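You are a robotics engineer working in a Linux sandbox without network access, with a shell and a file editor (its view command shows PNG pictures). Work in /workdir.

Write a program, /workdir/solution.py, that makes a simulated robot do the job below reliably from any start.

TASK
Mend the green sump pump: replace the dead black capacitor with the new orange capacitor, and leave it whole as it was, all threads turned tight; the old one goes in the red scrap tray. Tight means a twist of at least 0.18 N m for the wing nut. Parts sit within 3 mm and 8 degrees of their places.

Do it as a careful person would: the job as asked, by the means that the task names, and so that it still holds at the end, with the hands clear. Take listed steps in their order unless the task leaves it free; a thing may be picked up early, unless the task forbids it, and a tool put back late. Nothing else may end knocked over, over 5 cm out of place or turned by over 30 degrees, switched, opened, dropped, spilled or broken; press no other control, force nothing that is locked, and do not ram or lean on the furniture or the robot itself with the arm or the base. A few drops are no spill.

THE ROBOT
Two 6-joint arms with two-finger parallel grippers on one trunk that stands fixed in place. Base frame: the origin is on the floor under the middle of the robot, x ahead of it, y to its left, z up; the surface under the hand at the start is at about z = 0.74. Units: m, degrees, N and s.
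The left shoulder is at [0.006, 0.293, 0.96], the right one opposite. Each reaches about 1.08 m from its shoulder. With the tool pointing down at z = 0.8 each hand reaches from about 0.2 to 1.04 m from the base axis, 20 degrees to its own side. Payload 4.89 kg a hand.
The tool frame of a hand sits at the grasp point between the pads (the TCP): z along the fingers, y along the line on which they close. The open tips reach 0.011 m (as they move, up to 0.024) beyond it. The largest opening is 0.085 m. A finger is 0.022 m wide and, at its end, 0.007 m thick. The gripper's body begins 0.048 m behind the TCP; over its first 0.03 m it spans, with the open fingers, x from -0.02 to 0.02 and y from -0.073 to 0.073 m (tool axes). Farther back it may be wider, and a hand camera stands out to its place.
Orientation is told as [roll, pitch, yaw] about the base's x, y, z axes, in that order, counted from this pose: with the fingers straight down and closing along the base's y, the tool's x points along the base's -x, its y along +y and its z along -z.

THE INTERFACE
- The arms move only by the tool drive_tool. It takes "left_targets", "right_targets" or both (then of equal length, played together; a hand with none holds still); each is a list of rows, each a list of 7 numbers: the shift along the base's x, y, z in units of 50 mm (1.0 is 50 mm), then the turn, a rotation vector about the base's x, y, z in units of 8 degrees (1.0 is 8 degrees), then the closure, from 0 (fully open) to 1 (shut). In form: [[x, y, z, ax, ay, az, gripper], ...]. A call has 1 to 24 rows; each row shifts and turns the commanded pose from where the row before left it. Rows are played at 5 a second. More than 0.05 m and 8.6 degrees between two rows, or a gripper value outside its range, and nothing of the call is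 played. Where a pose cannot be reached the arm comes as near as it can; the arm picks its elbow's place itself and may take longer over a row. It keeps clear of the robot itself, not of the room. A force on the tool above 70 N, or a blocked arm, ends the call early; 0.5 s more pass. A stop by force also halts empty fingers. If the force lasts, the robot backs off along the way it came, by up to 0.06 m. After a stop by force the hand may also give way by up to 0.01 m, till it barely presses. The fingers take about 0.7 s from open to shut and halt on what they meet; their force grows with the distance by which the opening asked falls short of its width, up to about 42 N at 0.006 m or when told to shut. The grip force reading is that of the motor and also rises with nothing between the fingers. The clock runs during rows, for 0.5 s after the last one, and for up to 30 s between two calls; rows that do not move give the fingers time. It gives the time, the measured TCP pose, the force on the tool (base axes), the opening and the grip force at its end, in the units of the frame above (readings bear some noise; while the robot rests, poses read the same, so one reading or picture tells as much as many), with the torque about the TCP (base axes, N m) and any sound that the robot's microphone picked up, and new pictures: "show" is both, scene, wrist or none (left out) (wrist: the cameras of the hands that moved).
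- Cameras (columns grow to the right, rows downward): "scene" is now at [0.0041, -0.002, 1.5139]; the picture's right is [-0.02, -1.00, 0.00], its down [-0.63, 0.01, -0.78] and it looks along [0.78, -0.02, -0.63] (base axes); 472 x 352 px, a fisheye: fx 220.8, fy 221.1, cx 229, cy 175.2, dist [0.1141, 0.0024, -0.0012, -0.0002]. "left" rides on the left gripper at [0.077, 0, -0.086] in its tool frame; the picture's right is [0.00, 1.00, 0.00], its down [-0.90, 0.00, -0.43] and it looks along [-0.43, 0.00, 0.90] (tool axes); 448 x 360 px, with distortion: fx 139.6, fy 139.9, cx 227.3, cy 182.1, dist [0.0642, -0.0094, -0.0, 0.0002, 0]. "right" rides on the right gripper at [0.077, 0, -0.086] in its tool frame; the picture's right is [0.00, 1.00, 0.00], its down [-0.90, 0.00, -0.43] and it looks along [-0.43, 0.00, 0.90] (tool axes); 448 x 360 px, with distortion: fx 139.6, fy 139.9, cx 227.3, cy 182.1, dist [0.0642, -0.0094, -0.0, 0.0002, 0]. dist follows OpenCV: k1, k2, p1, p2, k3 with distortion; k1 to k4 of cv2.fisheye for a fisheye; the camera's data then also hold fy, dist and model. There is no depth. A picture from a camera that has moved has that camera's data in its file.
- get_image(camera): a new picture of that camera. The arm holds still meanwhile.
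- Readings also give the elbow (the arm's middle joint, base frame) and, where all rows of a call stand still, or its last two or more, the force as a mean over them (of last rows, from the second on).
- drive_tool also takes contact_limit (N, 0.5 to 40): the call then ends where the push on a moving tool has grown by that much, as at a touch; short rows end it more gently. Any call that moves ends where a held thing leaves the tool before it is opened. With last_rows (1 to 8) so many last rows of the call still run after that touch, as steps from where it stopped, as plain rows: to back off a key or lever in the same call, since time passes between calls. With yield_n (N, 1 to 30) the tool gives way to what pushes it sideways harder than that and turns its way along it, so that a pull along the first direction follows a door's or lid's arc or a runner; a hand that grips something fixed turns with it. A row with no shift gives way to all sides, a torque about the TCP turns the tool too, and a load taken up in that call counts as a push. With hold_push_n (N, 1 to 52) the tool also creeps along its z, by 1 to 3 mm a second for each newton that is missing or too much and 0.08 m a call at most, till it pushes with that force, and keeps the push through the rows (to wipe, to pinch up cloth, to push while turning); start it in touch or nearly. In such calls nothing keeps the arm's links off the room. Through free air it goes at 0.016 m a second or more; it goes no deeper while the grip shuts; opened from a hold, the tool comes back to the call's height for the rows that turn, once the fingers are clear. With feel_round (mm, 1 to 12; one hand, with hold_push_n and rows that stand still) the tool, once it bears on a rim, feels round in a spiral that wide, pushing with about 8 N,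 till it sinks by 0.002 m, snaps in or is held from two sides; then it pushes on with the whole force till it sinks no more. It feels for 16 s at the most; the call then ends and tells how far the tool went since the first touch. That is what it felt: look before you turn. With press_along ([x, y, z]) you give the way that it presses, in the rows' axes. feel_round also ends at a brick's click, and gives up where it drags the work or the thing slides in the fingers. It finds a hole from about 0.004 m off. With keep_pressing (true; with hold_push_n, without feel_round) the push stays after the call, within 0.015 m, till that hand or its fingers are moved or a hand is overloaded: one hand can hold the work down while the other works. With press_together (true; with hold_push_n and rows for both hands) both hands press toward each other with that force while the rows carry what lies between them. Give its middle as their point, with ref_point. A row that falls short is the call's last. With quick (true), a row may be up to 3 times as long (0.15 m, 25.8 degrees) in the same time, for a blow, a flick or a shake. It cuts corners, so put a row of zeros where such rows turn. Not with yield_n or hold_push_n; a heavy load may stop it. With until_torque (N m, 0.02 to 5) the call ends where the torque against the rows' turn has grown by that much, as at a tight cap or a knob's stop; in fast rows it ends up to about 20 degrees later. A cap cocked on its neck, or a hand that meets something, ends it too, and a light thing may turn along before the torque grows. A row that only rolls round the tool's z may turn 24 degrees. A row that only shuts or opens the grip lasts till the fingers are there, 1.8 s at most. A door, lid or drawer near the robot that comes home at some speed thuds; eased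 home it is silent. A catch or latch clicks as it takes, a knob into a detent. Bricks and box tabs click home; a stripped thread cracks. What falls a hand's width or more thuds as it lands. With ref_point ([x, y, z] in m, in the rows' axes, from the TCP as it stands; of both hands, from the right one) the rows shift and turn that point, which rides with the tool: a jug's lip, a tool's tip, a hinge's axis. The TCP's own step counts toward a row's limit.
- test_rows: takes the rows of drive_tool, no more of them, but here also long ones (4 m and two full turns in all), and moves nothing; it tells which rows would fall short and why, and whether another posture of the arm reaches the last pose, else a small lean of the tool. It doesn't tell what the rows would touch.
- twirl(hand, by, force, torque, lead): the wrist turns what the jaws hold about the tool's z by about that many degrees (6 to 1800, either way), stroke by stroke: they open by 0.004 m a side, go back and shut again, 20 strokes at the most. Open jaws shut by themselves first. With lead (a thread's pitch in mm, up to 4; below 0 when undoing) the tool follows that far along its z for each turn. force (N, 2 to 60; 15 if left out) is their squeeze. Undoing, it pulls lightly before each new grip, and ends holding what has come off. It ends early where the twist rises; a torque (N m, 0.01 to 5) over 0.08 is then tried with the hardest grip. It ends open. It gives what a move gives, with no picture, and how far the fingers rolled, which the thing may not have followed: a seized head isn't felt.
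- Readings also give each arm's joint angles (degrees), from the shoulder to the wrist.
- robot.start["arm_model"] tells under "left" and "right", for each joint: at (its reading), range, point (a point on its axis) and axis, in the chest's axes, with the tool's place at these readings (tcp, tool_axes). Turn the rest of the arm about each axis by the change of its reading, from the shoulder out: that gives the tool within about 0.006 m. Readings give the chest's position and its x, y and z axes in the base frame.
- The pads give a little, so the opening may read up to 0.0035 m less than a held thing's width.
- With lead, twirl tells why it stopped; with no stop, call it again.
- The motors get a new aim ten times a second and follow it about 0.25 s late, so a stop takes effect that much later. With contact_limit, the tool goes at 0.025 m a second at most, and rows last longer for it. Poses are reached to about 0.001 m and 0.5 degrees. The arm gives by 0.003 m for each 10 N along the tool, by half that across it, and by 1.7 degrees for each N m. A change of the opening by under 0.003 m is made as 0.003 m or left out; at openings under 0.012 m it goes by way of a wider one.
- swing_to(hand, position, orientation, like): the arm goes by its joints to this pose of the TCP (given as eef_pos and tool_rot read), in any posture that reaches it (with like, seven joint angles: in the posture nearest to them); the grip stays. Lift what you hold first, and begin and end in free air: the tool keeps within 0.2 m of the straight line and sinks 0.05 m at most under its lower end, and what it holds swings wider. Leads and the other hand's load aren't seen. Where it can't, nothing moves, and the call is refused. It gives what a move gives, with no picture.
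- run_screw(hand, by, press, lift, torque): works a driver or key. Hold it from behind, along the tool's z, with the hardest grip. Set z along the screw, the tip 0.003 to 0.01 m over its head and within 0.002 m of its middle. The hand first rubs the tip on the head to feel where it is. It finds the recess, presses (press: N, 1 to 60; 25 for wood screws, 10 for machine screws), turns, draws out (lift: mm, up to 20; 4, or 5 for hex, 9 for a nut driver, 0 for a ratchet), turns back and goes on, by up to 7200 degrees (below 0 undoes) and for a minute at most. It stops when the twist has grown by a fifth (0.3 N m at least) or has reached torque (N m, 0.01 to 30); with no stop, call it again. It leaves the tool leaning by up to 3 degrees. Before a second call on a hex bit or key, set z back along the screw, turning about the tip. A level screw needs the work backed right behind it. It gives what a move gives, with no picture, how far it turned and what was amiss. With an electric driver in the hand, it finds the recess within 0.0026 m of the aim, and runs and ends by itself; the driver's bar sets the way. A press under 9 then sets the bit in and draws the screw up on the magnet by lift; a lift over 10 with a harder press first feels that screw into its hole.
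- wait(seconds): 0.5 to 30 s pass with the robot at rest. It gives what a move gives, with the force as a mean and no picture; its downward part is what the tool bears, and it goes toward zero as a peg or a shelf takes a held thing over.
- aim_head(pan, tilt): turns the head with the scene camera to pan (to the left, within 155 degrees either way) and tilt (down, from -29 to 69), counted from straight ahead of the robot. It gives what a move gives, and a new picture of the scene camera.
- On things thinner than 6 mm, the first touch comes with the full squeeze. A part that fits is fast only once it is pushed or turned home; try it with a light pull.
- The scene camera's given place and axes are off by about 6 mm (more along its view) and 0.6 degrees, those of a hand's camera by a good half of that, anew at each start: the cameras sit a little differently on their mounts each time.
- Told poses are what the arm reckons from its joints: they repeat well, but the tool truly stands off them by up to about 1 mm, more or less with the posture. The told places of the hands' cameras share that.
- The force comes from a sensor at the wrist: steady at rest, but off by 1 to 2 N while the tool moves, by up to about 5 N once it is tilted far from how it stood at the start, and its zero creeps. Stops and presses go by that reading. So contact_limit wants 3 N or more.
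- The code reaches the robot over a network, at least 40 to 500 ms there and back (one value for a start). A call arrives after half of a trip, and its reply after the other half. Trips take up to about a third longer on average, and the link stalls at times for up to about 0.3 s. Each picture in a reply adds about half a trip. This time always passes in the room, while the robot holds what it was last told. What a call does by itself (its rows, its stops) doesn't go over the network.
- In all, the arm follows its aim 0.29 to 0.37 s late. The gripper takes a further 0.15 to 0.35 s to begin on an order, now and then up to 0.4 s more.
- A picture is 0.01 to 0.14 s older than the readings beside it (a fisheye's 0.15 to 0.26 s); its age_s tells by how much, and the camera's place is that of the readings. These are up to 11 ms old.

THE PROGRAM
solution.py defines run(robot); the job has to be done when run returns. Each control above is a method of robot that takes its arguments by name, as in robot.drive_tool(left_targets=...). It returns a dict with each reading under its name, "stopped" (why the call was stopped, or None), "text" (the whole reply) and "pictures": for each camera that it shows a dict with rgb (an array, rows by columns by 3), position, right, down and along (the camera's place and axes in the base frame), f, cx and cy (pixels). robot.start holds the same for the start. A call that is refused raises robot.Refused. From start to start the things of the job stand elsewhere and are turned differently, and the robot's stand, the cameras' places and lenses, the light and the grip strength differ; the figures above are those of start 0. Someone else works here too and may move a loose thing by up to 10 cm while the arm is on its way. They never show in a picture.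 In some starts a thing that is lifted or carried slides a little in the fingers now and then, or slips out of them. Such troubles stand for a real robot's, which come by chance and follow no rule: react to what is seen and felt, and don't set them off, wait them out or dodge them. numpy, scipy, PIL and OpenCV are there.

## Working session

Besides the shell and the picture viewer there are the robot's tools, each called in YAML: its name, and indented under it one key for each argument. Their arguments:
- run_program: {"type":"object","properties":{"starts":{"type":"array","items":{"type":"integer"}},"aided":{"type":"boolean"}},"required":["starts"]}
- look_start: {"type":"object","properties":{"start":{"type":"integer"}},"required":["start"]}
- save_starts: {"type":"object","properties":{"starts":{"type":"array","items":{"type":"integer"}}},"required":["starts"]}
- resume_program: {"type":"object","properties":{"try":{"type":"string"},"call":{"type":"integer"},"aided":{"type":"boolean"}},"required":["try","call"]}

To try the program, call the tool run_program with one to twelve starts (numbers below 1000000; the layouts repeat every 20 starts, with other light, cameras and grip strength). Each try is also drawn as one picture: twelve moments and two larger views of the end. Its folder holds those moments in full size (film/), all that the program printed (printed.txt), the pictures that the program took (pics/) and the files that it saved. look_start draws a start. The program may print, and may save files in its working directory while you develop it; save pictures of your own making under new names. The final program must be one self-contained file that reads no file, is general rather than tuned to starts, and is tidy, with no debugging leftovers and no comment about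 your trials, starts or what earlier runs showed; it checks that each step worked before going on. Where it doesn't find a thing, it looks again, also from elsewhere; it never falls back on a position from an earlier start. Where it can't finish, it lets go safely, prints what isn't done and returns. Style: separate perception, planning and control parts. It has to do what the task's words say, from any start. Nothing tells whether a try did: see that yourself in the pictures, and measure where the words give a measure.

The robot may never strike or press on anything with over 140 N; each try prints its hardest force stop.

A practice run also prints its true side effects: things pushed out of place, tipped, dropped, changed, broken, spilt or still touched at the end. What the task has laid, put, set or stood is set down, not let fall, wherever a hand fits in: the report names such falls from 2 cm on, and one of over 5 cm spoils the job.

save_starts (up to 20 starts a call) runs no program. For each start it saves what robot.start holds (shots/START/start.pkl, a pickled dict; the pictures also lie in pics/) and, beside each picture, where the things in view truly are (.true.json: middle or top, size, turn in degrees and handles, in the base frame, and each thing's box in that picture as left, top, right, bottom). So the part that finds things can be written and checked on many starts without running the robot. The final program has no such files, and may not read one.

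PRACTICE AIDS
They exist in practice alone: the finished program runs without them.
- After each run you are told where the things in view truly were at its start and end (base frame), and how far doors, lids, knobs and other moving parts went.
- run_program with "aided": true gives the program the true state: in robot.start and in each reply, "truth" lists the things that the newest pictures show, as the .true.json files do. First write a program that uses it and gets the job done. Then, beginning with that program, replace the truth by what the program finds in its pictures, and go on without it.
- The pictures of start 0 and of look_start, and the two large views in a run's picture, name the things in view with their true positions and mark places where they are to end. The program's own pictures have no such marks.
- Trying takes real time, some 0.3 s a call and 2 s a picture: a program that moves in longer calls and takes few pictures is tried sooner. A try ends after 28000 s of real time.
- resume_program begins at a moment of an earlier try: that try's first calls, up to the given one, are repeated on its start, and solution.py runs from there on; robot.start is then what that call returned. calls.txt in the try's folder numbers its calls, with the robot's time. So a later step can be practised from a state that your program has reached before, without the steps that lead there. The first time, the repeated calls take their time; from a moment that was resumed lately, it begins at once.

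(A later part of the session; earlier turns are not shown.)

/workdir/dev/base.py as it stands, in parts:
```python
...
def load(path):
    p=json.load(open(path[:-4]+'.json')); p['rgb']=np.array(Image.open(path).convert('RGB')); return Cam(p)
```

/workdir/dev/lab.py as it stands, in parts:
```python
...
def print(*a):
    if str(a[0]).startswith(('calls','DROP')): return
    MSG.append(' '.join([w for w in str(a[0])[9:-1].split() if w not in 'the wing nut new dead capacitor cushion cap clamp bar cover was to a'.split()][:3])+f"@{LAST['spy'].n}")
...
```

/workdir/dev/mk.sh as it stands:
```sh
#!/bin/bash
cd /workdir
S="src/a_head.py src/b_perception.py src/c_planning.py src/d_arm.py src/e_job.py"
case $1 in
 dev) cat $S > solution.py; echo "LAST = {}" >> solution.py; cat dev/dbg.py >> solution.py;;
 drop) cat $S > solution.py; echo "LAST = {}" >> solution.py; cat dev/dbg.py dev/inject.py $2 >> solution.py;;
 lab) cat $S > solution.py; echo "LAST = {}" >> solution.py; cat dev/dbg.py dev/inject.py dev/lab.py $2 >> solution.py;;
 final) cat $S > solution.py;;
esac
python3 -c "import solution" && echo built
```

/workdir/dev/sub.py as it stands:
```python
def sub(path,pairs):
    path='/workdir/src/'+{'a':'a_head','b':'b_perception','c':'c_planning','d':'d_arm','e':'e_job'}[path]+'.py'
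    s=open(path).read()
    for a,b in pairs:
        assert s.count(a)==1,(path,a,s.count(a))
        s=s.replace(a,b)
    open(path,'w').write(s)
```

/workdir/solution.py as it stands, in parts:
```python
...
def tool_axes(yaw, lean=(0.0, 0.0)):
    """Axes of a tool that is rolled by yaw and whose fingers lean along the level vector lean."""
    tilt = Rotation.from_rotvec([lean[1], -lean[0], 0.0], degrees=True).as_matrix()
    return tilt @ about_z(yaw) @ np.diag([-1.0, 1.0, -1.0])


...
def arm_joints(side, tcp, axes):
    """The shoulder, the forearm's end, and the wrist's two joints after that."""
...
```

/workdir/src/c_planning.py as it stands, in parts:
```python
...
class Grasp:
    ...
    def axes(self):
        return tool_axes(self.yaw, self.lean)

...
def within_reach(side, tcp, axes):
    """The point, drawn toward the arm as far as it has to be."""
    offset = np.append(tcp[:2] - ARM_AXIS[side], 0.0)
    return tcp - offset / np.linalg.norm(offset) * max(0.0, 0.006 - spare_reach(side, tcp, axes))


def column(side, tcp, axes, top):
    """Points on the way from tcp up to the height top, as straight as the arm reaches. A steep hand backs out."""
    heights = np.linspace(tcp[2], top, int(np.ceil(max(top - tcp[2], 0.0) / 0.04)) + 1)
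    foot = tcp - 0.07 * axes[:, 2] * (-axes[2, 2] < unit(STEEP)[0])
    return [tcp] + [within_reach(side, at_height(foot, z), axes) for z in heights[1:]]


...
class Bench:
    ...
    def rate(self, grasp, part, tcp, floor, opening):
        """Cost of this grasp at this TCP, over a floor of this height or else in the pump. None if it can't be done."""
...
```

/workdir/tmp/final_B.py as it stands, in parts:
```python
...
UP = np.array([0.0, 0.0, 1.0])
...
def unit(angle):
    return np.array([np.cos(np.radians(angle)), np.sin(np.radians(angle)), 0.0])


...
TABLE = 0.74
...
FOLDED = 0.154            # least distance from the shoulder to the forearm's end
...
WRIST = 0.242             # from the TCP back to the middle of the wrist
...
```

```bash
cd /workdir; python3 dev/story.py 065_start250 1 165
```

```text
1 x
2 x/recover/free_hand r[465 9 1047] r[0 0 40] w48.0 B(500 -100 740 y0 t0) T(600 -94 746 y-153 t113)
3 x/recover/free_hand/rise r[465 9 1087] r[0 0 40] w48.0 B(500 -100 740 y0 t0) T(600 -94 746 y-153 t113)
4 x/recover/sits_in_pump r[611 -90 996] r[0 0 40] w48.0 B(611 -90 932 y90 t0) T(713 -30 930 y-169 t0)
5 x/recover/sits_in_pump/view B(611 -90 926 y90 t0) T(713 -30 930 y-169 t0)
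6 x/recover/use/rest r[360 -310 1170] r[0 -0 -0] w48.0 B(611 -90 926 y90 t0) T(713 -30 930 y-169 t0)
7 x/recover/search l[465 59 1050] r[0 0 0] w85.1 B(611 -90 926 y90 t0) T(713 -30 930 y-169 t0)
8 x/recover/search/view B(611 -90 926 y90 t0) T(713 -30 930 y-169 t0)
9 x/recover/search l[665 -30 1050] r[0 0 0] w85.1 B(611 -90 926 y90 t0) T(713 -30 930 y-169 t0)
10 x/recover/search/view B(611 -90 926 y90 t0) T(713 -30 930 y-169 t0)
11 x/recover/search l[545 159 1050] r[0 0 0] w85.1 B(611 -90 926 y90 t0) T(713 -30 930 y-169 t0)
12 x/recover/search/view B(611 -90 926 y90 t0) T(713 -30 930 y-169 t0)
13 x/recover/search l[725 169 1050] r[0 0 0] w85.1 B(611 -90 926 y90 t0) T(713 -30 930 y-169 t0)
14 x/recover/search/view B(611 -90 926 y90 t0) T(713 -30 930 y-169 t0)
15 x/recover/search l[668 -175 1050] r[0 0 0] w85.1 B(611 -90 926 y90 t0) T(713 -30 930 y-169 t0)
16 x/recover/search/view B(611 -90 926 y90 t0) T(713 -30 930 y-169 t0)
17 x/step/park/drag/use/rest l[360 310 1170] r[0 0 0] w85.1 B(606 -90 740 y113 t0) T(600 -94 746 y-153 t113)
19 x/step/park/drag r[596 -90 807] r[-0 -28 -0] w0.0 B(606 -90 740 y113 t0) T(600 -94 746 y-153 t113)
20 x/step/park/drag/lower r[595 -90 806] r[0 -28 -0] w0.0 F[-3 0 -0] touch B(606 -90 740 y113 t0) T(600 -94 746 y-153 t113)
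22 x/step/park/drag r[477 -90 806] r[0 -28 -0] w0.0 B(606 -90 740 y113 t0) T(600 -94 746 y-153 t113)
23 x/step/park/drag/rise r[476 -90 846] r[0 -28 -0] w0.0 B(487 -91 740 y113 t0) T(600 -94 746 y-153 t113)
24 x/step/take/look_closely r[488 -91 804] r[0 0 113] w47.5 B(487 -91 740 y113 t0) T(600 -94 746 y-153 t113)
25 x/step/take/look_closely/view B(487 -91 740 y113 t0) T(600 -94 746 y-153 t113)
26 x/step/take/look_closely r[488 -91 804] r[0 0 -67] w47.5 B(487 -91 740 y113 t0) T(600 -94 746 y-153 t113)
27 x/step/take/look_closely/view B(487 -91 740 y113 t0) T(600 -94 746 y-153 t113)
29 x/step/park/take/look_closely r[590 -103 818] r[-0 -35 55] w47.5 B(592 -85 747 y-66 t98) T(600 -94 746 y-153 t113)
30 ep/park/take/look_closely/view B(592 -85 747 y-66 t98) T(600 -94 746 y-153 t113)
31 x/step/park/take/grip r[597 -95 819] r[-0 -35 52] w38.7 B(597 -81 747 y-68 t98) T(600 -94 746 y-153 t113)
32 x/step/park/take/grip/lower r[598 -95 766] r[-0 -35 52] w38.7 B(597 -81 747 y-68 t98) T(600 -94 746 y-153 t113)
33 x/step/park/take/grip r[598 -95 768] r[-0 -35 52] w10.3 B(597 -81 747 y-68 t98) T(605 -94 746 y-127 t96)
34 x/step/park/lift r[597 -97 781] r[0 -34 51] w10.3 F[-4 -2 -2] touch B(597 -81 747 y-68 t98) T(603 -95 758 y-128 t96)
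35 x/recover/free_hand r[597 -97 781] r[0 -34 51] w40.5 B(597 -81 747 y-68 t98) T(606 -95 746 y-128 t98)
36 x/recover/free_hand/rise r[597 -95 821] r[-0 -35 52] w40.5 B(597 -81 747 y-68 t98) T(606 -95 746 y-128 t98)
37 x/recover/search r[601 -40 1050] r[-0 -0 0] w85.1 B(597 -81 747 y-68 t98) T(606 -95 746 y-128 t98)
38 x/recover/search/view B(597 -81 747 y-68 t98) T(606 -95 746 y-128 t98)
39 x/recover/search r[601 -140 1050] r[0 -0 0] w85.1 B(597 -81 747 y-68 t98) T(606 -95 746 y-128 t98)
40 x/recover/search/view B(597 -81 747 y-68 t98) T(606 -95 746 y-128 t98)
41 x/recover/search r[665 -30 1050] r[0 0 0] w85.1 B(597 -81 747 y-68 t98) T(606 -95 746 y-128 t98)
42 x/recover/search/view B(597 -81 747 y-68 t98) T(606 -95 746 y-128 t98)
43 x/recover/search r[545 -220 1050] r[0 0 0] w85.1 B(597 -81 747 y-68 t98) T(606 -95 746 y-128 t98)
44 x/recover/search/view B(597 -81 747 y-68 t98) T(606 -95 746 y-128 t98)
45 x/recover/search r[697 145 1050] r[0 0 0] w85.1 B(597 -81 747 y-68 t98) T(606 -95 746 y-128 t98)
46 x/recover/search/view B(597 -81 747 y-68 t98) T(606 -95 746 y-128 t98)
47 x/recover/search r[725 -231 1050] r[0 0 0] w85.1 B(597 -81 747 y-68 t98) T(606 -95 746 y-128 t98)
48 x/recover/search/view B(597 -81 747 y-68 t98) T(606 -95 746 y-128 t98)
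49 x/recover/search r[425 -30 1050] r[0 0 0] w85.1 B(597 -81 747 y-68 t98) T(606 -95 746 y-128 t98)
50 x/recover/search/view B(597 -81 747 y-68 t98) T(606 -95 746 y-128 t98)
52 x/step/park/take/look_closely r[602 -103 819] r[-0 -35 63] w36.1 B(600 -86 747 y-42 t98) T(606 -95 746 y-128 t98)
53 ep/park/take/look_closely/view B(600 -86 747 y-42 t98) T(606 -95 746 y-128 t98)
54 x/step/park/take/grip r[604 -98 819] r[-0 -35 61] w36.1 B(599 -87 747 y-44 t98) T(606 -95 746 y-128 t98)
55 x/step/park/take/grip/lower r[604 -99 766] r[-0 -35 61] w36.1 B(599 -87 747 y-44 t98) T(606 -95 746 y-128 t98)
56 x/step/park/take/grip r[604 -98 768] r[-0 -35 61] w10.3 B(599 -87 747 y-44 t98) T(610 -97 747 y-118 t94)
57 x/step/park/lift r[603 -100 780] r[-0 -35 61] w10.3 F[-2 -3 -2] touch B(599 -87 747 y-44 t98) T(610 -99 759 y-118 t94)
58 x/recover/free_hand r[603 -100 780] r[-0 -34 61] w40.5 B(599 -87 747 y-44 t98) T(610 -105 746 y-120 t98)
59 x/recover/free_hand/rise r[603 -98 821] r[0 -35 61] w40.5 B(599 -87 747 y-44 t98) T(610 -105 746 y-120 t98)
60 x/recover/search r[606 -43 1050] r[-0 -0 0] w84.7 B(599 -87 747 y-44 t98) T(610 -105 746 y-120 t98)
61 x/recover/search/view B(599 -87 747 y-44 t98) T(610 -105 746 y-120 t98)
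62 x/recover/search r[606 -143 1050] r[-0 -0 0] w84.7 B(599 -87 747 y-44 t98) T(610 -105 746 y-120 t98)
63 x/recover/search/view B(599 -87 747 y-44 t98) T(610 -105 746 y-120 t98)
64 x/recover/search r[665 -31 1050] r[-0 -0 0] w84.7 B(599 -87 747 y-44 t98) T(610 -105 746 y-120 t98)
65 x/recover/search/view B(599 -87 747 y-44 t98) T(610 -105 746 y-120 t98)
66 x/recover/search r[545 -221 1050] r[-0 -0 0] w84.7 B(599 -87 747 y-44 t98) T(610 -105 746 y-120 t98)
67 x/recover/search/view B(599 -87 747 y-44 t98) T(610 -105 746 y-120 t98)
68 x/recover/search r[697 145 1050] r[0 -0 0] w84.7 B(599 -87 747 y-44 t98) T(610 -105 746 y-120 t98)
69 x/recover/search/view B(599 -87 747 y-44 t98) T(610 -105 746 y-120 t98)
70 x/recover/search r[725 -231 1051] r[0 -0 0] w84.7 B(599 -87 747 y-44 t98) T(610 -105 746 y-120 t98)
71 x/recover/search/view B(599 -87 747 y-44 t98) T(610 -105 746 y-120 t98)
72 x/recover/search r[425 -30 1050] r[0 -0 0] w84.7 B(599 -87 747 y-44 t98) T(610 -105 746 y-120 t98)
73 x/recover/search/view B(599 -87 747 y-44 t98) T(610 -105 746 y-120 t98)
74 x/recover/search r[607 -44 1050] r[0 -0 150] w84.7 B(599 -87 747 y-44 t98) T(610 -105 746 y-120 t98)
75 x/recover/search/view B(599 -87 747 y-44 t98) T(610 -105 746 y-120 t98)
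76 x/recover/search r[607 -143 1050] r[0 -0 150] w84.7 B(599 -87 747 y-44 t98) T(610 -105 746 y-120 t98)
77 x/recover/search/view B(599 -87 747 y-44 t98) T(610 -105 746 y-120 t98)
79 x/step/park/take/look_closely r[608 -112 819] r[0 -28 75] w35.6 B(602 -98 747 y-30 t98) T(610 -105 746 y-120 t98)
80 ep/park/take/look_closely/view B(602 -98 747 y-30 t98) T(610 -105 746 y-120 t98)
83 x/step/park/take/grip r[606 -109 818] r[-0 -35 62] w40.7 B(599 -100 747 y-28 t98) T(610 -105 746 y-120 t98)
84 x/step/park/take/grip/lower r[606 -109 767] r[-0 -35 62] w40.7 B(599 -100 747 y-28 t98) T(610 -105 746 y-120 t98)
85 x/step/park/take/grip r[606 -109 769] r[-0 -35 62] w10.3 B(599 -100 747 y-28 t98) T(613 -106 746 y-117 t95)
86 x/step/park/lift r[606 -109 796] r[-0 -35 62] w10.3 B(599 -100 747 y-28 t98) T(613 -106 774 y-118 t95)
88 x/step/park/set_down/carry r[473 -115 799] r[-0 -35 62] w9.9 B(599 -100 747 y-28 t98) T(479 -114 775 y-119 t93)
89 x/step/park/set_down/lower r[472 -115 771] r[-0 -35 62] w9.9 F[-1 2 2] touch B(599 -100 747 y-28 t98) T(479 -114 747 y-119 t93)
90 x/step/park/set_down/release r[472 -115 771] r[-0 -35 62] w48.0 B(475 -111 740 y-28 t0) T(479 -115 746 y-119 t98)
91 tep/park/set_down/release/rise r[472 -115 809] r[-0 -35 62] w48.4 B(475 -111 740 y-28 t0) T(479 -115 746 y-119 t98)
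92 x/step/park/set_down/hover r[474 -112 850] r[0 -0 62] w48.4 B(475 -111 740 y-28 t0) T(479 -115 746 y-119 t98)
93 /step/park/set_down/sight/view B(475 -111 740 y-28 t0) T(479 -115 746 y-119 t98)
94 x/step/park/take/look_closely r[478 -116 816] r[0 3 -30] w48.0 B(469 -110 747 y-30 t98) T(479 -115 746 y-119 t98)
95 ep/park/take/look_closely/view B(469 -110 747 y-30 t98) T(479 -115 746 y-119 t98)
96 x/step/park/take/look_closely r[478 -115 816] r[-0 -3 150] w48.4 B(469 -110 747 y-30 t98) T(479 -115 746 y-119 t98)
97 ep/park/take/look_closely/view B(469 -110 747 y-30 t98) T(479 -115 746 y-119 t98)
98 x/step/park/take/grip r[483 -118 816] r[-0 -3 152] w48.0 B(470 -111 747 y-28 t98) T(479 -115 746 y-119 t98)
99 x/step/park/take/grip/lower r[483 -118 764] r[-0 -3 152] w48.0 B(470 -111 747 y-28 t98) T(479 -115 746 y-119 t98)
100 x/step/park/take/grip r[483 -118 764] r[-0 -3 152] w31.9 B(470 -111 747 y-28 t98) T(478 -115 746 y-120 t98)
101 x/step/park/lift r[483 -118 793] r[-0 -3 152] w31.9 B(470 -111 747 y-28 t98) T(478 -115 775 y-120 t98)
102 x/step/park/set_down/carry r[462 -105 794] r[0 62 152] w31.9 B(470 -111 747 y-28 t98) T(475 -111 782 y-110 t33)
103 x/step/park/set_down/lower r[462 -104 766] r[0 62 152] w31.9 B(470 -111 747 y-28 t98) T(475 -111 753 y-110 t33)
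104 x/recover/free_hand/lift r[462 -105 795] r[0 62 152] w31.9 B(470 -111 747 y-28 t98) T(475 -111 783 y-110 t33)
105 _hand/put_aside/set_down/carry r[480 -114 794] r[0 -3 152] w31.9 B(470 -111 747 y-28 t98) T(475 -111 776 y-121 t98)
106 _hand/put_aside/set_down/lower r[479 -114 764] r[0 -3 152] w31.9 F[-1 2 2] touch B(470 -111 747 y-28 t98) T(475 -111 746 y-121 t98)
107 and/put_aside/set_down/release r[479 -114 764] r[0 -3 152] w48.0 B(475 -111 740 y-28 t0) T(475 -111 746 y-121 t98)
108 ut_aside/set_down/release/rise r[479 -113 802] r[0 -3 152] w48.0 B(475 -111 740 y-28 t0) T(475 -111 746 y-121 t98)
109 /put_aside/set_down/sight/view B(475 -111 740 y-28 t0) T(475 -111 746 y-121 t98)
110 x/step/park/take/look_closely r[475 -113 816] r[0 3 -26] w48.0 B(465 -108 747 y-26 t98) T(475 -111 746 y-121 t98)
111 ep/park/take/look_closely/view B(465 -108 747 y-26 t98) T(475 -111 746 y-121 t98)
112 x/step/park/take/look_closely r[475 -113 816] r[-0 -3 154] w48.0 B(465 -108 747 y-26 t98) T(475 -111 746 y-121 t98)
113 ep/park/take/look_closely/view B(465 -108 747 y-26 t98) T(475 -111 746 y-121 t98)
114 x/step/park/take/grip r[479 -113 816] r[-0 -3 150] w48.0 B(466 -106 747 y-30 t98) T(475 -111 746 y-121 t98)
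115 x/step/park/take/grip/lower r[479 -114 763] r[-0 -3 150] w48.0 B(466 -106 747 y-30 t98) T(475 -111 746 y-121 t98)
116 x/step/park/take/grip r[479 -114 764] r[-0 -3 150] w31.9 B(466 -106 747 y-30 t98) T(475 -111 746 y-121 t99)
117 x/step/park/lift r[479 -113 793] r[-0 -3 150] w31.9 B(466 -106 747 y-30 t98) T(474 -111 775 y-121 t99)
118 x/step/park/set_down/carry r[462 -105 795] r[0 62 152] w31.9 B(466 -106 747 y-30 t98) T(475 -111 782 y-110 t34)
119 x/step/park/set_down/lower r[463 -105 765] r[0 62 152] w31.9 B(466 -106 747 y-30 t98) T(475 -111 752 y-110 t34)
120 x/recover/free_hand/lift r[462 -105 794] r[0 62 152] w31.9 B(466 -106 747 y-30 t98) T(475 -111 782 y-110 t34)
121 _hand/put_aside/set_down/carry r[480 -114 794] r[0 -3 150] w31.9 B(466 -106 747 y-30 t98) T(475 -111 775 y-121 t99)
122 _hand/put_aside/set_down/lower r[480 -114 764] r[0 -3 150] w31.9 F[-1 1 2] touch B(466 -106 747 y-30 t98) T(475 -111 746 y-121 t99)
123 and/put_aside/set_down/release r[480 -114 764] r[0 -3 150] w48.0 B(475 -111 740 y-30 t0) T(475 -111 746 y-121 t98)
124 ut_aside/set_down/release/rise r[480 -114 802] r[0 -3 150] w48.0 B(475 -111 740 y-30 t0) T(475 -111 746 y-121 t98)
125 /put_aside/set_down/sight/view B(475 -111 740 y-30 t0) T(475 -111 746 y-121 t98)
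126 x/step/park/take/look_closely r[475 -113 816] r[-0 3 -29] w48.0 B(466 -108 747 y-29 t98) T(475 -111 746 y-121 t98)
127 ep/park/take/look_closely/view B(466 -108 747 y-29 t98) T(475 -111 746 y-121 t98)
128 x/step/park/take/look_closely r[475 -113 816] r[0 -3 151] w48.0 B(466 -108 747 y-29 t98) T(475 -111 746 y-121 t98)
129 ep/park/take/look_closely/view B(466 -108 747 y-29 t98) T(475 -111 746 y-121 t98)
130 x/step/park/take/grip r[480 -114 816] r[0 -3 148] w48.0 B(467 -106 747 y-32 t98) T(475 -111 746 y-121 t98)
131 x/step/park/take/grip/lower r[480 -113 763] r[0 -3 148] w48.0 B(467 -106 747 y-32 t98) T(475 -111 746 y-121 t98)
132 x/step/park/take/grip r[480 -113 764] r[0 -3 148] w31.9 B(467 -106 747 y-32 t98) T(475 -111 746 y-121 t97)
133 x/step/park/lift r[479 -114 793] r[0 -3 148] w31.7 B(467 -106 747 y-32 t98) T(475 -111 775 y-120 t90)
134 x/step/park/set_down/carry r[462 -104 794] r[-0 62 151] w31.7 B(467 -106 747 y-32 t98) T(475 -111 782 y-106 t25)
135 x/step/park/set_down/lower r[462 -105 765] r[-0 62 151] w31.7 B(467 -106 747 y-32 t98) T(475 -111 753 y-106 t25)
136 x/recover/free_hand/lift r[462 -104 795] r[-0 62 151] w31.7 B(467 -106 747 y-32 t98) T(474 -111 782 y-106 t25)
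137 _hand/put_aside/set_down/carry r[478 -113 794] r[-0 -3 147] w31.7 B(467 -106 747 y-32 t98) T(474 -110 776 y-120 t89)
138 _hand/put_aside/set_down/lower r[478 -114 766] r[-0 -3 147] w31.7 F[-1 2 2] touch B(467 -106 747 y-32 t98) T(474 -111 747 y-120 t90)
139 and/put_aside/set_down/release r[478 -114 766] r[-0 -3 147] w48.0 B(475 -111 740 y-33 t0) T(476 -109 746 y-123 t98)
140 ut_aside/set_down/release/rise r[478 -114 804] r[-0 -3 147] w48.0 B(475 -111 740 y-33 t0) T(476 -109 746 y-123 t98)
141 /put_aside/set_down/sight/view B(475 -111 740 y-33 t0) T(476 -109 746 y-123 t98)
142 x/step/park/take/look_closely r[476 -112 816] r[0 3 -37] w48.0 B(467 -106 747 y-37 t98) T(476 -109 746 y-123 t98)
143 ep/park/take/look_closely/view B(467 -106 747 y-37 t98) T(476 -109 746 y-123 t98)
144 x/step/park/take/look_closely r[476 -112 816] r[0 -3 143] w48.0 B(467 -106 747 y-37 t98) T(476 -109 746 y-123 t98)
145 ep/park/take/look_closely/view B(467 -106 747 y-37 t98) T(476 -109 746 y-123 t98)
146 x/step/park/take/grip r[480 -114 816] r[0 -3 146] w48.0 B(467 -105 747 y-34 t98) T(476 -109 746 y-123 t98)
147 x/step/park/take/grip/lower r[480 -113 764] r[0 -3 146] w48.0 B(467 -105 747 y-34 t98) T(476 -109 746 y-123 t98)
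148 x/step/park/take/grip r[480 -113 764] r[0 -3 146] w31.9 B(467 -105 747 y-34 t98) T(475 -110 746 y-123 t97)
149 x/step/park/lift r[480 -113 793] r[0 -3 146] w31.9 B(467 -105 747 y-34 t98) T(475 -110 775 y-123 t97)
150 x/step/park/set_down/carry r[462 -105 795] r[0 62 152] w31.9 B(467 -105 747 y-34 t98) T(474 -112 782 y-128 t33)
151 x/step/park/set_down/lower r[462 -104 765] r[0 62 152] w31.9 F[-1 -1 0] touch B(467 -105 747 y-34 t98) T(475 -111 752 y-128 t33)
152 x/step/park/set_down/release r[462 -104 765] r[-0 62 152] w48.0 B(475 -111 740 y-28 t0) T(468 -107 750 y-129 t0)
153 tep/park/set_down/release/rise r[462 -104 803] r[0 62 152] w48.0 B(475 -111 740 y-28 t0) T(468 -107 750 y-129 t0)
154 x/step/park/set_down/hover r[474 -111 850] r[0 0 152] w48.0 B(475 -111 740 y-28 t0) T(468 -107 750 y-129 t0)
155 /step/park/set_down/sight/view B(475 -111 740 y-28 t0) T(468 -107 750 y-129 t0)
156 x/step/take/look_closely r[466 -108 803] r[0 0 140] w48.0 B(467 -108 740 y140 t0) T(468 -107 750 y-129 t0)
157 x/step/take/look_closely/view B(467 -108 740 y140 t0) T(468 -107 750 y-129 t0)
158 x/step/take/look_closely r[466 -108 804] r[-0 0 -40] w48.0 B(467 -108 740 y140 t0) T(468 -107 750 y-129 t0)
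159 x/step/take/look_closely/view B(467 -108 740 y140 t0) T(468 -107 750 y-129 t0)
160 x/step/take/grip r[468 -108 804] r[-0 0 -40] w48.0 B(468 -108 740 y141 t0) T(468 -107 750 y-129 t0)
161 x/step/take/grip/lower r[468 -108 766] r[-0 0 -40] w48.0 B(468 -108 740 y141 t0) T(468 -107 750 y-129 t0)
162 x/step/take/grip r[468 -108 766] r[-0 0 -40] w31.7 B(468 -108 740 y141 t0) T(468 -107 750 y-129 t0)
163 x/step/load_sag/view B(468 -108 740 y141 t0) T(468 -107 750 y-129 t0)
164 x/step/lift r[468 -107 796] r[-0 0 -40] w31.7 B(468 -108 740 y141 t0) T(468 -107 780 y-129 t0)
165 x/step/carry r[610 -90 1007] r[-0 0 -100] w31.7 B(468 -108 740 y141 t0) T(611 29 930 y4 t0)
```

```bash
cd /workdir; python3 - <<'E'
import pickle,numpy as np
L=pickle.load(open('/workdir/runs/065_start250/log.pkl','rb'))
for n in (19,20,34,57,102,103,151):
    e=L[n-1]; rows=np.array(e['kw']['right_targets'])
    print(n,{k:v for k,v in e['kw'].items() if 'targets' not in k},len(rows),np.round(rows[:,:3].sum(0)*50,1))
    print('   ',e['text'][:520].replace('\n',' | '))
    print('   ',e['right_ft_force'],e['right_torque'],e['right_joint angles'],e['right_elbow'])
E
```

```text
19 {'contact_limit': 8.0} 7 [  32.9    0.  -199.4]
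    t: 1013.0 | left_eef_pos: [0.3601, 0.3093, 1.1706] | left_tool_rot: [0.0, 0.0, 0.0] | left_ft_force: [1.9, 0.1, -0.5] | left_torque: [-0.02, 0.27, 0.02] | left_width: 0.0851 | left_finger_force: 0.0 | left_joint angles: [-4.5, -27.2, 0.0, 106.2, 79.0, 90.0, -4.6] | left_elbow: [-0.133, 0.3981, 1.338] | right_eef_pos: [0.5955, -0.09, 0.8071] | right_tool_rot: [-0.1, -28.5, -0.1] | right_ft_force: [-4.3, 0.6, 1.4] | right_torque: [-0.08, -0.42, -0.08] | right_width: 0.0 | right_finger_force: 27.0 | right_joint angles: [23.7, 33.2, 0.0, 116.9, 176
    [-4.3, 0.6, 1.4] [-0.08, -0.42, -0.08] [23.7, 33.2, 0.0, 116.9, 176.5, 101.1, 21.1] [0.27, -0.32, 1.3159]
20 {'contact_limit': 3.0} 12 [  0.4   0.  -40. ]
    t: 1014.4 | left_eef_pos: [0.3602, 0.3093, 1.1706] | left_tool_rot: [0.0, 0.1, 0.0] | left_ft_force: [1.6, 0.0, -0.2] | left_torque: [0.0, 0.23, 0.02] | left_width: 0.0851 | left_finger_force: 0.0 | left_joint angles: [-4.5, -27.2, 0.0, 106.2, 79.0, 90.0, -4.6] | left_elbow: [-0.133, 0.3981, 1.338] | right_eef_pos: [0.5954, -0.0901, 0.8065] | right_tool_rot: [0.0, -28.5, -0.2] | right_ft_force: [-3.1, 0.0, -0.5] | right_torque: [-0.06, -0.3, -0.08] | right_width: 0.0 | right_finger_force: 27.6 | right_joint angles: [23.6, 33.3, 0.0, 117.0, 176.
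    [-3.1, 0.0, -0.5] [-0.06, -0.3, -0.08] [23.6, 33.3, 0.0, 117.0, 176.7, 101.1, 21.2] [0.2707, -0.32, 1.3149]
34 {'contact_limit': 12.0} 7 [ 0.  0. 30.]
    t: 1063.6 | left_eef_pos: [0.3602, 0.3092, 1.1706] | left_tool_rot: [0.0, 0.1, 0.0] | left_ft_force: [1.1, 0.0, -0.4] | left_torque: [0.0, 0.16, 0.03] | left_width: 0.0851 | left_finger_force: 0.1 | left_joint angles: [-4.6, -27.2, 0.0, 106.2, 79.0, 90.0, -4.6] | left_elbow: [-0.133, 0.3981, 1.338] | right_eef_pos: [0.5967, -0.0966, 0.7806] | right_tool_rot: [0.1, -34.5, 51.4] | right_ft_force: [-3.9, -2.5, -1.8] | right_torque: [-0.2, -0.02, -0.16] | right_width: 0.0103 | right_finger_force: 36.9 | right_joint angles: [10.1, 36.7, 0.0, 122.5, 
    [-3.9, -2.5, -1.8] [-0.2, -0.02, -0.16] [10.1, 36.7, 0.0, 122.5, 186.3, 67.9, -36.0] [0.3089, -0.369, 1.301]
57 {'contact_limit': 12.0} 7 [ 0.  0. 30.]
    t: 1144.7 | left_eef_pos: [0.3604, 0.3094, 1.1703] | left_tool_rot: [0.0, 0.1, 0.0] | left_ft_force: [1.4, -0.3, 0.2] | left_torque: [0.06, 0.2, 0.01] | left_width: 0.0851 | left_finger_force: 0.0 | left_joint angles: [-4.5, -27.2, 0.0, 106.2, 79.0, 90.0, -4.6] | left_elbow: [-0.133, 0.3981, 1.338] | right_eef_pos: [0.6031, -0.1004, 0.78] | right_tool_rot: [-0.2, -34.6, 60.8] | right_ft_force: [-2.0, -3.3, -1.9] | right_torque: [-0.29, -0.1, -0.22] | right_width: 0.0103 | right_finger_force: 37.0 | right_joint angles: [7.8, 36.5, 0.0, 120.5, 17
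    [-2.0, -3.3, -1.9] [-0.29, -0.1, -0.22] [7.8, 36.5, 0.0, 120.5, 179.7, 63.1, -47.5] [0.309, -0.379, 1.3019]
102 {} 18 [-20.9  13.5   1.5]
    t: 1278.8 | left_eef_pos: [0.3601, 0.3094, 1.1705] | left_tool_rot: [0.0, 0.1, 0.0] | left_ft_force: [1.4, 0.1, -0.2] | left_torque: [0.0, 0.21, 0.01] | left_width: 0.0851 | left_finger_force: 0.1 | left_joint angles: [-4.5, -27.2, 0.0, 106.2, 79.0, 90.0, -4.6] | left_elbow: [-0.133, 0.398, 1.3381] | right_eef_pos: [0.462, -0.1046, 0.7945] | right_tool_rot: [0.5, 62.1, 152.3] | right_ft_force: [-1.5, -0.7, -0.7] | right_torque: [0.03, -0.13, 0.15] | right_width: 0.0319 | right_finger_force: 37.0 | right_joint angles: [46.2, 46.7, 0.0, 126.0, 19
    [-1.5, -0.7, -0.7] [0.03, -0.13, 0.15] [46.2, 46.7, 0.0, 126.0, 199.5, 148.3, -121.0] [0.2688, -0.192, 1.2507]
103 {'contact_limit': 3.5} 21 [  0.   0. -50.]
    t: 1283.2 | left_eef_pos: [0.3601, 0.3095, 1.1705] | left_tool_rot: [0.0, 0.1, 0.0] | left_ft_force: [1.4, 0.4, -0.2] | left_torque: [-0.04, 0.23, 0.01] | left_width: 0.0851 | left_finger_force: 0.1 | left_joint angles: [-4.5, -27.2, 0.0, 106.2, 79.0, 90.0, -4.6] | left_elbow: [-0.133, 0.398, 1.3381] | right_eef_pos: [0.4623, -0.1044, 0.7656] | right_tool_rot: [0.4, 62.0, 152.3] | right_ft_force: [-0.9, -0.6, -0.3] | right_torque: [0.05, -0.04, 0.1] | right_width: 0.0319 | right_finger_force: 37.0 | right_joint angles: [46.2, 51.4, 0.0, 124.6, 
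    [-0.9, -0.6, -0.3] [0.05, -0.04, 0.1] [46.2, 51.4, 0.0, 124.6, 202.8, 148.3, -121.0] [0.285, -0.175, 1.2251]
151 {'contact_limit': 3.5} 21 [  0.    0.2 -50. ]
    t: 1408.5 | left_eef_pos: [0.36, 0.3095, 1.1705] | left_tool_rot: [0.0, 0.1, 0.0] | left_ft_force: [1.2, 0.7, -0.2] | left_torque: [-0.09, 0.19, 0.0] | left_width: 0.0851 | left_finger_force: 0.1 | left_joint angles: [-4.5, -27.2, 0.0, 106.2, 79.0, 90.0, -4.6] | left_elbow: [-0.133, 0.398, 1.3381] | right_eef_pos: [0.4624, -0.1039, 0.7653] | right_tool_rot: [0.0, 61.9, 151.7] | right_ft_force: [-0.7, -0.6, 0.1] | right_torque: [0.03, -0.08, 0.11] | right_width: 0.0319 | right_finger_force: 36.8 | right_joint angles: [46.2, 51.3, 0.0, 124.6, 202
    [-0.7, -0.6, 0.1] [0.03, -0.08, 0.11] [46.2, 51.3, 0.0, 124.6, 202.6, 148.2, -120.6] [0.2851, -0.176, 1.2257]
```

```bash
cd /workdir; python3 - <<'E'
import pickle,numpy as np,glob,collections
L=pickle.load(open('/workdir/runs/065_start250/log.pkl','rb'))
for n in (19,20,34,57,103,119,151):
    e=L[n-1]
    print(n,repr(e['stopped']),[l for l in e['text'].split('\n') if not l.startswith(('left_','right_','t:','chest','head'))], e['t']-L[n-2]['t'])
print(L[102].keys())
# all notes in replies over all logged runs
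C=collections.Counter()
import re
for d in sorted(glob.glob('/workdir/runs/0[4-6]*')):
    try: L=pickle.load(open(d+'/log.pkl','rb'))
    except Exception: continue
    for e in L:
        if e['fn']!='drive_tool': continue
        for l in e['text'].split('\n'):
            if not l.startswith(('left_','right_','t:','chest','head')): C[re.sub(r'-?[\d.]+','#',l)[:170]]+=1
for k,v in C.most_common(30): print(v,k)
E
```

```text
19 None ["right joints allow a turn about the tool's z of: [150.0, -190.0]"] 9.600000000000023
20 "stopped in row 3 (right hand): the force on the tool changed by as much as was asked; the commanded pose now lies on the row's line, as far along as the tool got" ["right joints allow a turn about the tool's z of: [150.0, -190.0]", "stopped in row 3 (right hand): the force on the tool changed by as much as was asked; the commanded pose now lies on the row's line, as far along as the tool got"] 1.3999999999999773
34 "stopped in row 7 (right hand): the force on the tool changed by as much as was asked; the commanded pose now lies on the row's line, as far along as the tool got" ["right joints allow a turn about the tool's z of: [210.0, -140.0]", "stopped in row 7 (right hand): the force on the tool changed by as much as was asked; the commanded pose now lies on the row's line, as far along as the tool got"] 2.3999999999998636
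57 "stopped in row 7 (right hand): the force on the tool changed by as much as was asked; the commanded pose now lies on the row's line, as far along as the tool got" ["right joints allow a turn about the tool's z of: [220.0, -120.0]", "stopped in row 7 (right hand): the force on the tool changed by as much as was asked; the commanded pose now lies on the row's line, as far along as the tool got"] 2.400000000000091
103 None ["right hand out of reach, approached as far as the arm can: row 17 (row 17: the arm would meet the robot's body; short by 0.004 m and 0.0 degrees)", "right joints allow a turn about the tool's z of: [0.0, -50.0]"] 4.400000000000091
119 None ["right hand out of reach, approached as far as the arm can: row 17 (row 17: the arm would meet the robot's body; short by 0.004 m and 0.0 degrees)", "right joints allow a turn about the tool's z of: [290.0, -50.0]"] 4.399999999999864
151 "stopped in row 15 (right hand): the force on the tool changed by as much as was asked; the commanded pose now lies on the row's line, as far along as the tool got" ["right joints allow a turn about the tool's z of: [290.0, -50.0]", "stopped in row 15 (right hand): the force on the tool changed by as much as was asked; the commanded pose now lies on the row's line, as far along as the tool got"] 3.900000000000091
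dict_keys(['stopped', 'text', 't', 'left_eef_pos', 'left_tool_rot', 'left_ft_force', 'left_torque', 'left_width', 'left_finger_force', 'left_joint angles', 'left_elbow', 'right_eef_pos', 'right_tool_rot', 'right_ft_force', 'right_torque', 'right_width', 'right_finger_force', 'right_joint angles', 'right_elbow', 'right hand out of reach, approached as far as the arm can', "right joints allow a turn about the tool's z of", 'chest position', 'chest axes', 'head pan, tilt', 'truth', 'pics', 'n', 'fn', 'kw', 'tags', 'part', 'load'])
13838 right joints allow a turn about the tool's z of: [#, #]
12832 left joints allow a turn about the tool's z of: [#, #]
810 stopped in row # (right hand): the force on the tool changed by as much as was asked; the commanded pose now lies on the row's line, as far along as the tool got
707 stopped in row # (left hand): the force on the tool changed by as much as was asked; the commanded pose now lies on the row's line, as far along as the tool got
162 stopped in row # (right hand): the held thing left the tool; the commanded pose is now the measured one
146 stopped in row # (left hand): the held thing left the tool; the commanded pose is now the measured one
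76 heard: pop
67 stopped in row # (left hand): the torque grew by the amount asked; the commanded pose is now the measured one
67 stopped in row # (right hand): the torque grew by the amount asked; the commanded pose is now the measured one
42 heard: snap
32 stops so far: #, the hardest at # N
20 stops so far: #
18 heard: thud
13 the right forearm leant on something, up to # N
12 left hand out of reach, approached as far as the arm can: row # (row #: the arm would meet the robot's body; short by # m and # degrees)
7 right hand out of reach, approached as far as the arm can: row # (row #: the arm would meet the robot's body; short by # m and # degrees)
4 stopped in row # (right hand): the arm was blocked (forearm on something outside); the commanded pose is now the measured one
1 stopped in row # (right hand): the force on the tool passed its limit at # N (the readings are from after the stop); the commanded pose is now the measured one
1 stopped in row # (right hand): the arm was blocked; the commanded pose is now the measured one
1 heard: thud, thud
```

```bash
cd /workdir; cp -r src tmp/src_063; dev/mk.sh final; python3 - <<'E'
import pickle,numpy as np,glob
from solution import *
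rows=[];ok=[]
for d in sorted(glob.glob('/workdir/runs/0[3-6]*')):
    try: L=pickle.load(open(d+'/log.pkl','rb'))
    except Exception: continue
    for e in L:
        if e['fn']!='drive_tool': continue
        h='left' if 'left_targets' in e['kw'] else 'right'
        ax=Rotation.from_euler('xyz',e[h+'_tool_rot'],degrees=True).as_matrix()@tool_axes(0.0)
        p=np.array(e[h+'_eef_pos']); sh,end,kn,wr=arm_joints(h,p,ax)
        r=(d[-12:],e['n'],h[0],np.round(end,3),np.round(kn,3),np.round(wr,3),round(np.linalg.norm(end-sh),3),e[h+'_joint angles'][3:])
        if "meet the robot" in e['text']: rows.append(r)
        elif min(end[0],kn[0],wr[0])<0.26 and min(end[2],kn[2],wr[2])<0.95: ok.append(r)
seen=set()
for r in rows:
    k=(r[0],tuple(np.round(r[3],2)))
    if k not in seen: seen.add(k); print('BAD',*r)
ok.sort(key=lambda r:min(r[3][0],r[4][0],r[5][0])+0.5*min(r[3][2],r[4][2]))
for r in ok[:40]:
    k=(r[0],tuple(np.round(r[3],1)))
    if k not in seen: seen.add(k); print('ok ',*r)
E
cat dev/lab_close.py dev/lab_nut.py
```

```text
built
BAD 046_start165 182 r [ 0.264 -0.089  0.857] [ 0.15  -0.019  0.857] [0.196 0.056 0.905] 0.402 [121.2, 198.6, 147.4, -123.2]
BAD 049_start183 241 r [ 0.181 -0.457  1.038] [ 0.22  -0.328  1.038] [ 0.307 -0.355  1.079] 0.148 [159.5, 174.8, 67.9, -40.4]
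BAD 049_start183 247 r [ 0.207 -0.456  0.958] [ 0.239 -0.325  0.958] [ 0.325 -0.346  1.004] 0.151 [159.1, 210.1, 67.4, -36.4]
BAD 059_start206 208 l [0.164 0.499 1.036] [0.245 0.393 1.036] [0.324 0.454 1.043] 0.151 [159.2, 155.5, 61.2, 98.6]
BAD 059_start206 248 l [0.163 0.499 1.035] [0.244 0.392 1.035] [0.323 0.453 1.042] 0.15 [159.4, 156.2, 61.0, 98.5]
BAD 065_start250 103 r [ 0.309 -0.161  0.834] [ 0.212 -0.068  0.834] [ 0.274 -0.004  0.879] 0.381 [124.6, 202.8, 148.3, -121.0]
BAD 065_start250 135 r [ 0.309 -0.161  0.836] [ 0.212 -0.068  0.836] [ 0.274 -0.003  0.881] 0.38 [124.7, 202.1, 148.0, -120.1]
ok  041_start159 487 l [0.216 0.108 0.9  ] [0.096 0.048 0.9  ] [ 0.138 -0.035  0.938] 0.354 [128.8, 191.6, 141.3, -118.1]
ok  046_start165 181 r [ 0.263 -0.089  0.862] [ 0.149 -0.019  0.862] [0.195 0.056 0.91 ] 0.401 [121.4, 198.0, 147.4, -123.3]
ok  041_start159 356 r [ 0.223 -0.224  0.925] [ 0.12  -0.138  0.925] [ 0.178 -0.068  0.965] 0.257 [143.5, 200.4, 116.8, 45.8]
ok  056_start190 305 l [0.266 0.021 0.894] [ 0.147 -0.04   0.894] [ 0.193 -0.128  0.881] 0.454 [112.7, 150.8, 151.0, -81.7]
ok  048_start175 260 r [ 0.293 -0.082  0.859] [ 0.183 -0.006  0.859] [0.235 0.068 0.902] 0.423 [117.9, 191.9, 140.5, -121.4]
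ok  041_start159 211 l [0.256 0.111 0.946] [0.142 0.039 0.946] [ 0.195 -0.044  0.966] 0.366 [126.9, 171.8, 123.1, 69.7]
ok  034_start132 194 r [ 0.267 -0.122  0.923] [ 0.157 -0.045  0.923] [0.211 0.032 0.957] 0.365 [127.1, 183.7, 142.5, -114.3]
ok  046_start165 198 r [ 0.292 -0.024  0.891] [0.177 0.044 0.891] [0.227 0.129 0.877] 0.464 [110.9, 149.5, 151.9, -81.1]
ok  054_start183 6 r [ 0.21  -0.352  0.94 ] [ 0.154 -0.23   0.94 ] [ 0.235 -0.194  0.986] 0.166 [157.1, 214.6, 87.3, -5.3]
ok  046_start165 131 r [0.26  0.022 0.975] [0.138 0.077 0.975] [0.177 0.164 0.944] 0.485 [107.3, 126.6, 150.2, -69.2]
ok  059_start132 276 r [ 0.265 -0.196  0.926] [ 0.166 -0.105  0.926] [ 0.228 -0.037  0.966] 0.306 [136.3, 193.8, 116.6, 45.6]
ok  065_start250 152 r [ 0.309 -0.16   0.834] [ 0.212 -0.068  0.834] [ 0.274 -0.003  0.879] 0.381 [124.6, 202.6, 148.2, -120.6]
ok  060_start183 211 r [ 0.278 -0.079  0.936] [ 0.165 -0.007  0.936] [0.219 0.077 0.925] 0.406 [120.6, 151.0, 144.7, -82.0]
CONFIG={'seed':1,'kinds':['nut','nut','cap','new'],'n':7,'close':1}
CONFIG={'seed':0,'kinds':['nut'],'n':8}
```

```bash
cd /workdir/dev; cat > /tmp/ed.py <<'E'
from sub import sub
sub('a',[('''FOLDED = 0.154            # least distance from the shoulder to the forearm's end
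''','''FOLDED = 0.154            # least distance from the shoulder to the forearm's end
PLINTH = np.array([0.18, 0.805])      # front and top of what the arms stand on
'''),
('''    """A step went wrong and may be tried again."""
''','''    """A step went wrong and may be tried again."""


class Blocked(Mishap):
    """A part is where it was seen, but has to be gripped in another way."""
''')])
sub('c',[('''    def tcp(self, width, foot, tips):
''','''    def backing(self, part):
        """Nearly level way by which a leaning hand leaves a part on the table, so as to clear any overhang."""
        if abs(self.pitch) < 20 or part.aloft:
            return np.zeros(3)
        return 0.003 * UP - 0.02 * np.sign(self.pitch) * unit(self.yaw)

    def tcp(self, width, foot, tips):
'''),
('''        return within_reach(self.side, tcp, self.axes)
''','''        return within_reach(self.side, tcp + self.backing(part), self.axes)
'''),
('''        self.barred = []          # (side, place of the wrist) that an arm has failed to reach
''','''        self.barred = []          # (side, place of the wrist) where an arm has been stopped

    def bar(self, side, tcp, axes):
        self.barred.append((side, tcp - WRIST * axes[:, 2]))
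'''),
('''or between the arm and these, the table or itself."""''','''or between the arm and these, the table or the robot."""'''),
('''        return float(min((gaps - spheres[:, 3:]).min(), (arm[:, 2] - arm[:, 3]).min() - TABLE,
                         np.linalg.norm(end - shoulder) - FOLDED))
''','''        below = np.minimum(arm[:, 2] - TABLE, np.linalg.norm(np.maximum(arm[:, [0, 2]] - PLINTH, 0.0), axis=1))
        return float(min((gaps - spheres[:, 3:]).min(), (below - arm[:, 3]).min(),
                         np.linalg.norm(end - shoulder) - FOLDED))
'''),
('''    def rate(self, grasp, part, tcp, floor, opening):''','''    def rate(self, grasp, part, tcp, floor, opening, backing=0.0):'''),
('''        descent = [(point, opening) for point in column(grasp.side, tcp + UP * 0.04, axes, TABLE + 0.27)]
        for point, width in shutting + descent:
''','''        descent = [tcp + backing + UP * 0.02, *column(grasp.side, tcp + backing + UP * 0.04, axes, TABLE + 0.27)]
        for point, width in shutting + [(point, opening) for point in descent]:
''')])
E
python3 /tmp/ed.py; grep -n "def rated" -A7 ../src/c_planning.py
```

```text
302:    def rated(self, part, grasps):
303-        """Those of the grasps with which the part can be taken up, with their costs."""
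304-        floor = None if part.fitted else part.base[2]
305-        costs = [(self.rate(grasp, part, grasp.on(part), floor, grasp.opening(part)), grasp)
306-                 for grasp in grasps if grasp.spans(part)]
307-        return [(cost + 30 * (not grasp.snug(part)), grasp) for cost, grasp in costs if cost is not None]
308-
309-    def best_route(self, part, takes, puts, goal, tips, facings=(0.0,), margin=180.0):Traceback (most recent call last):
  File "/tmp/ed.py", line 1, in <module>
    from sub import sub
ModuleNotFoundError: No module named 'sub'
```

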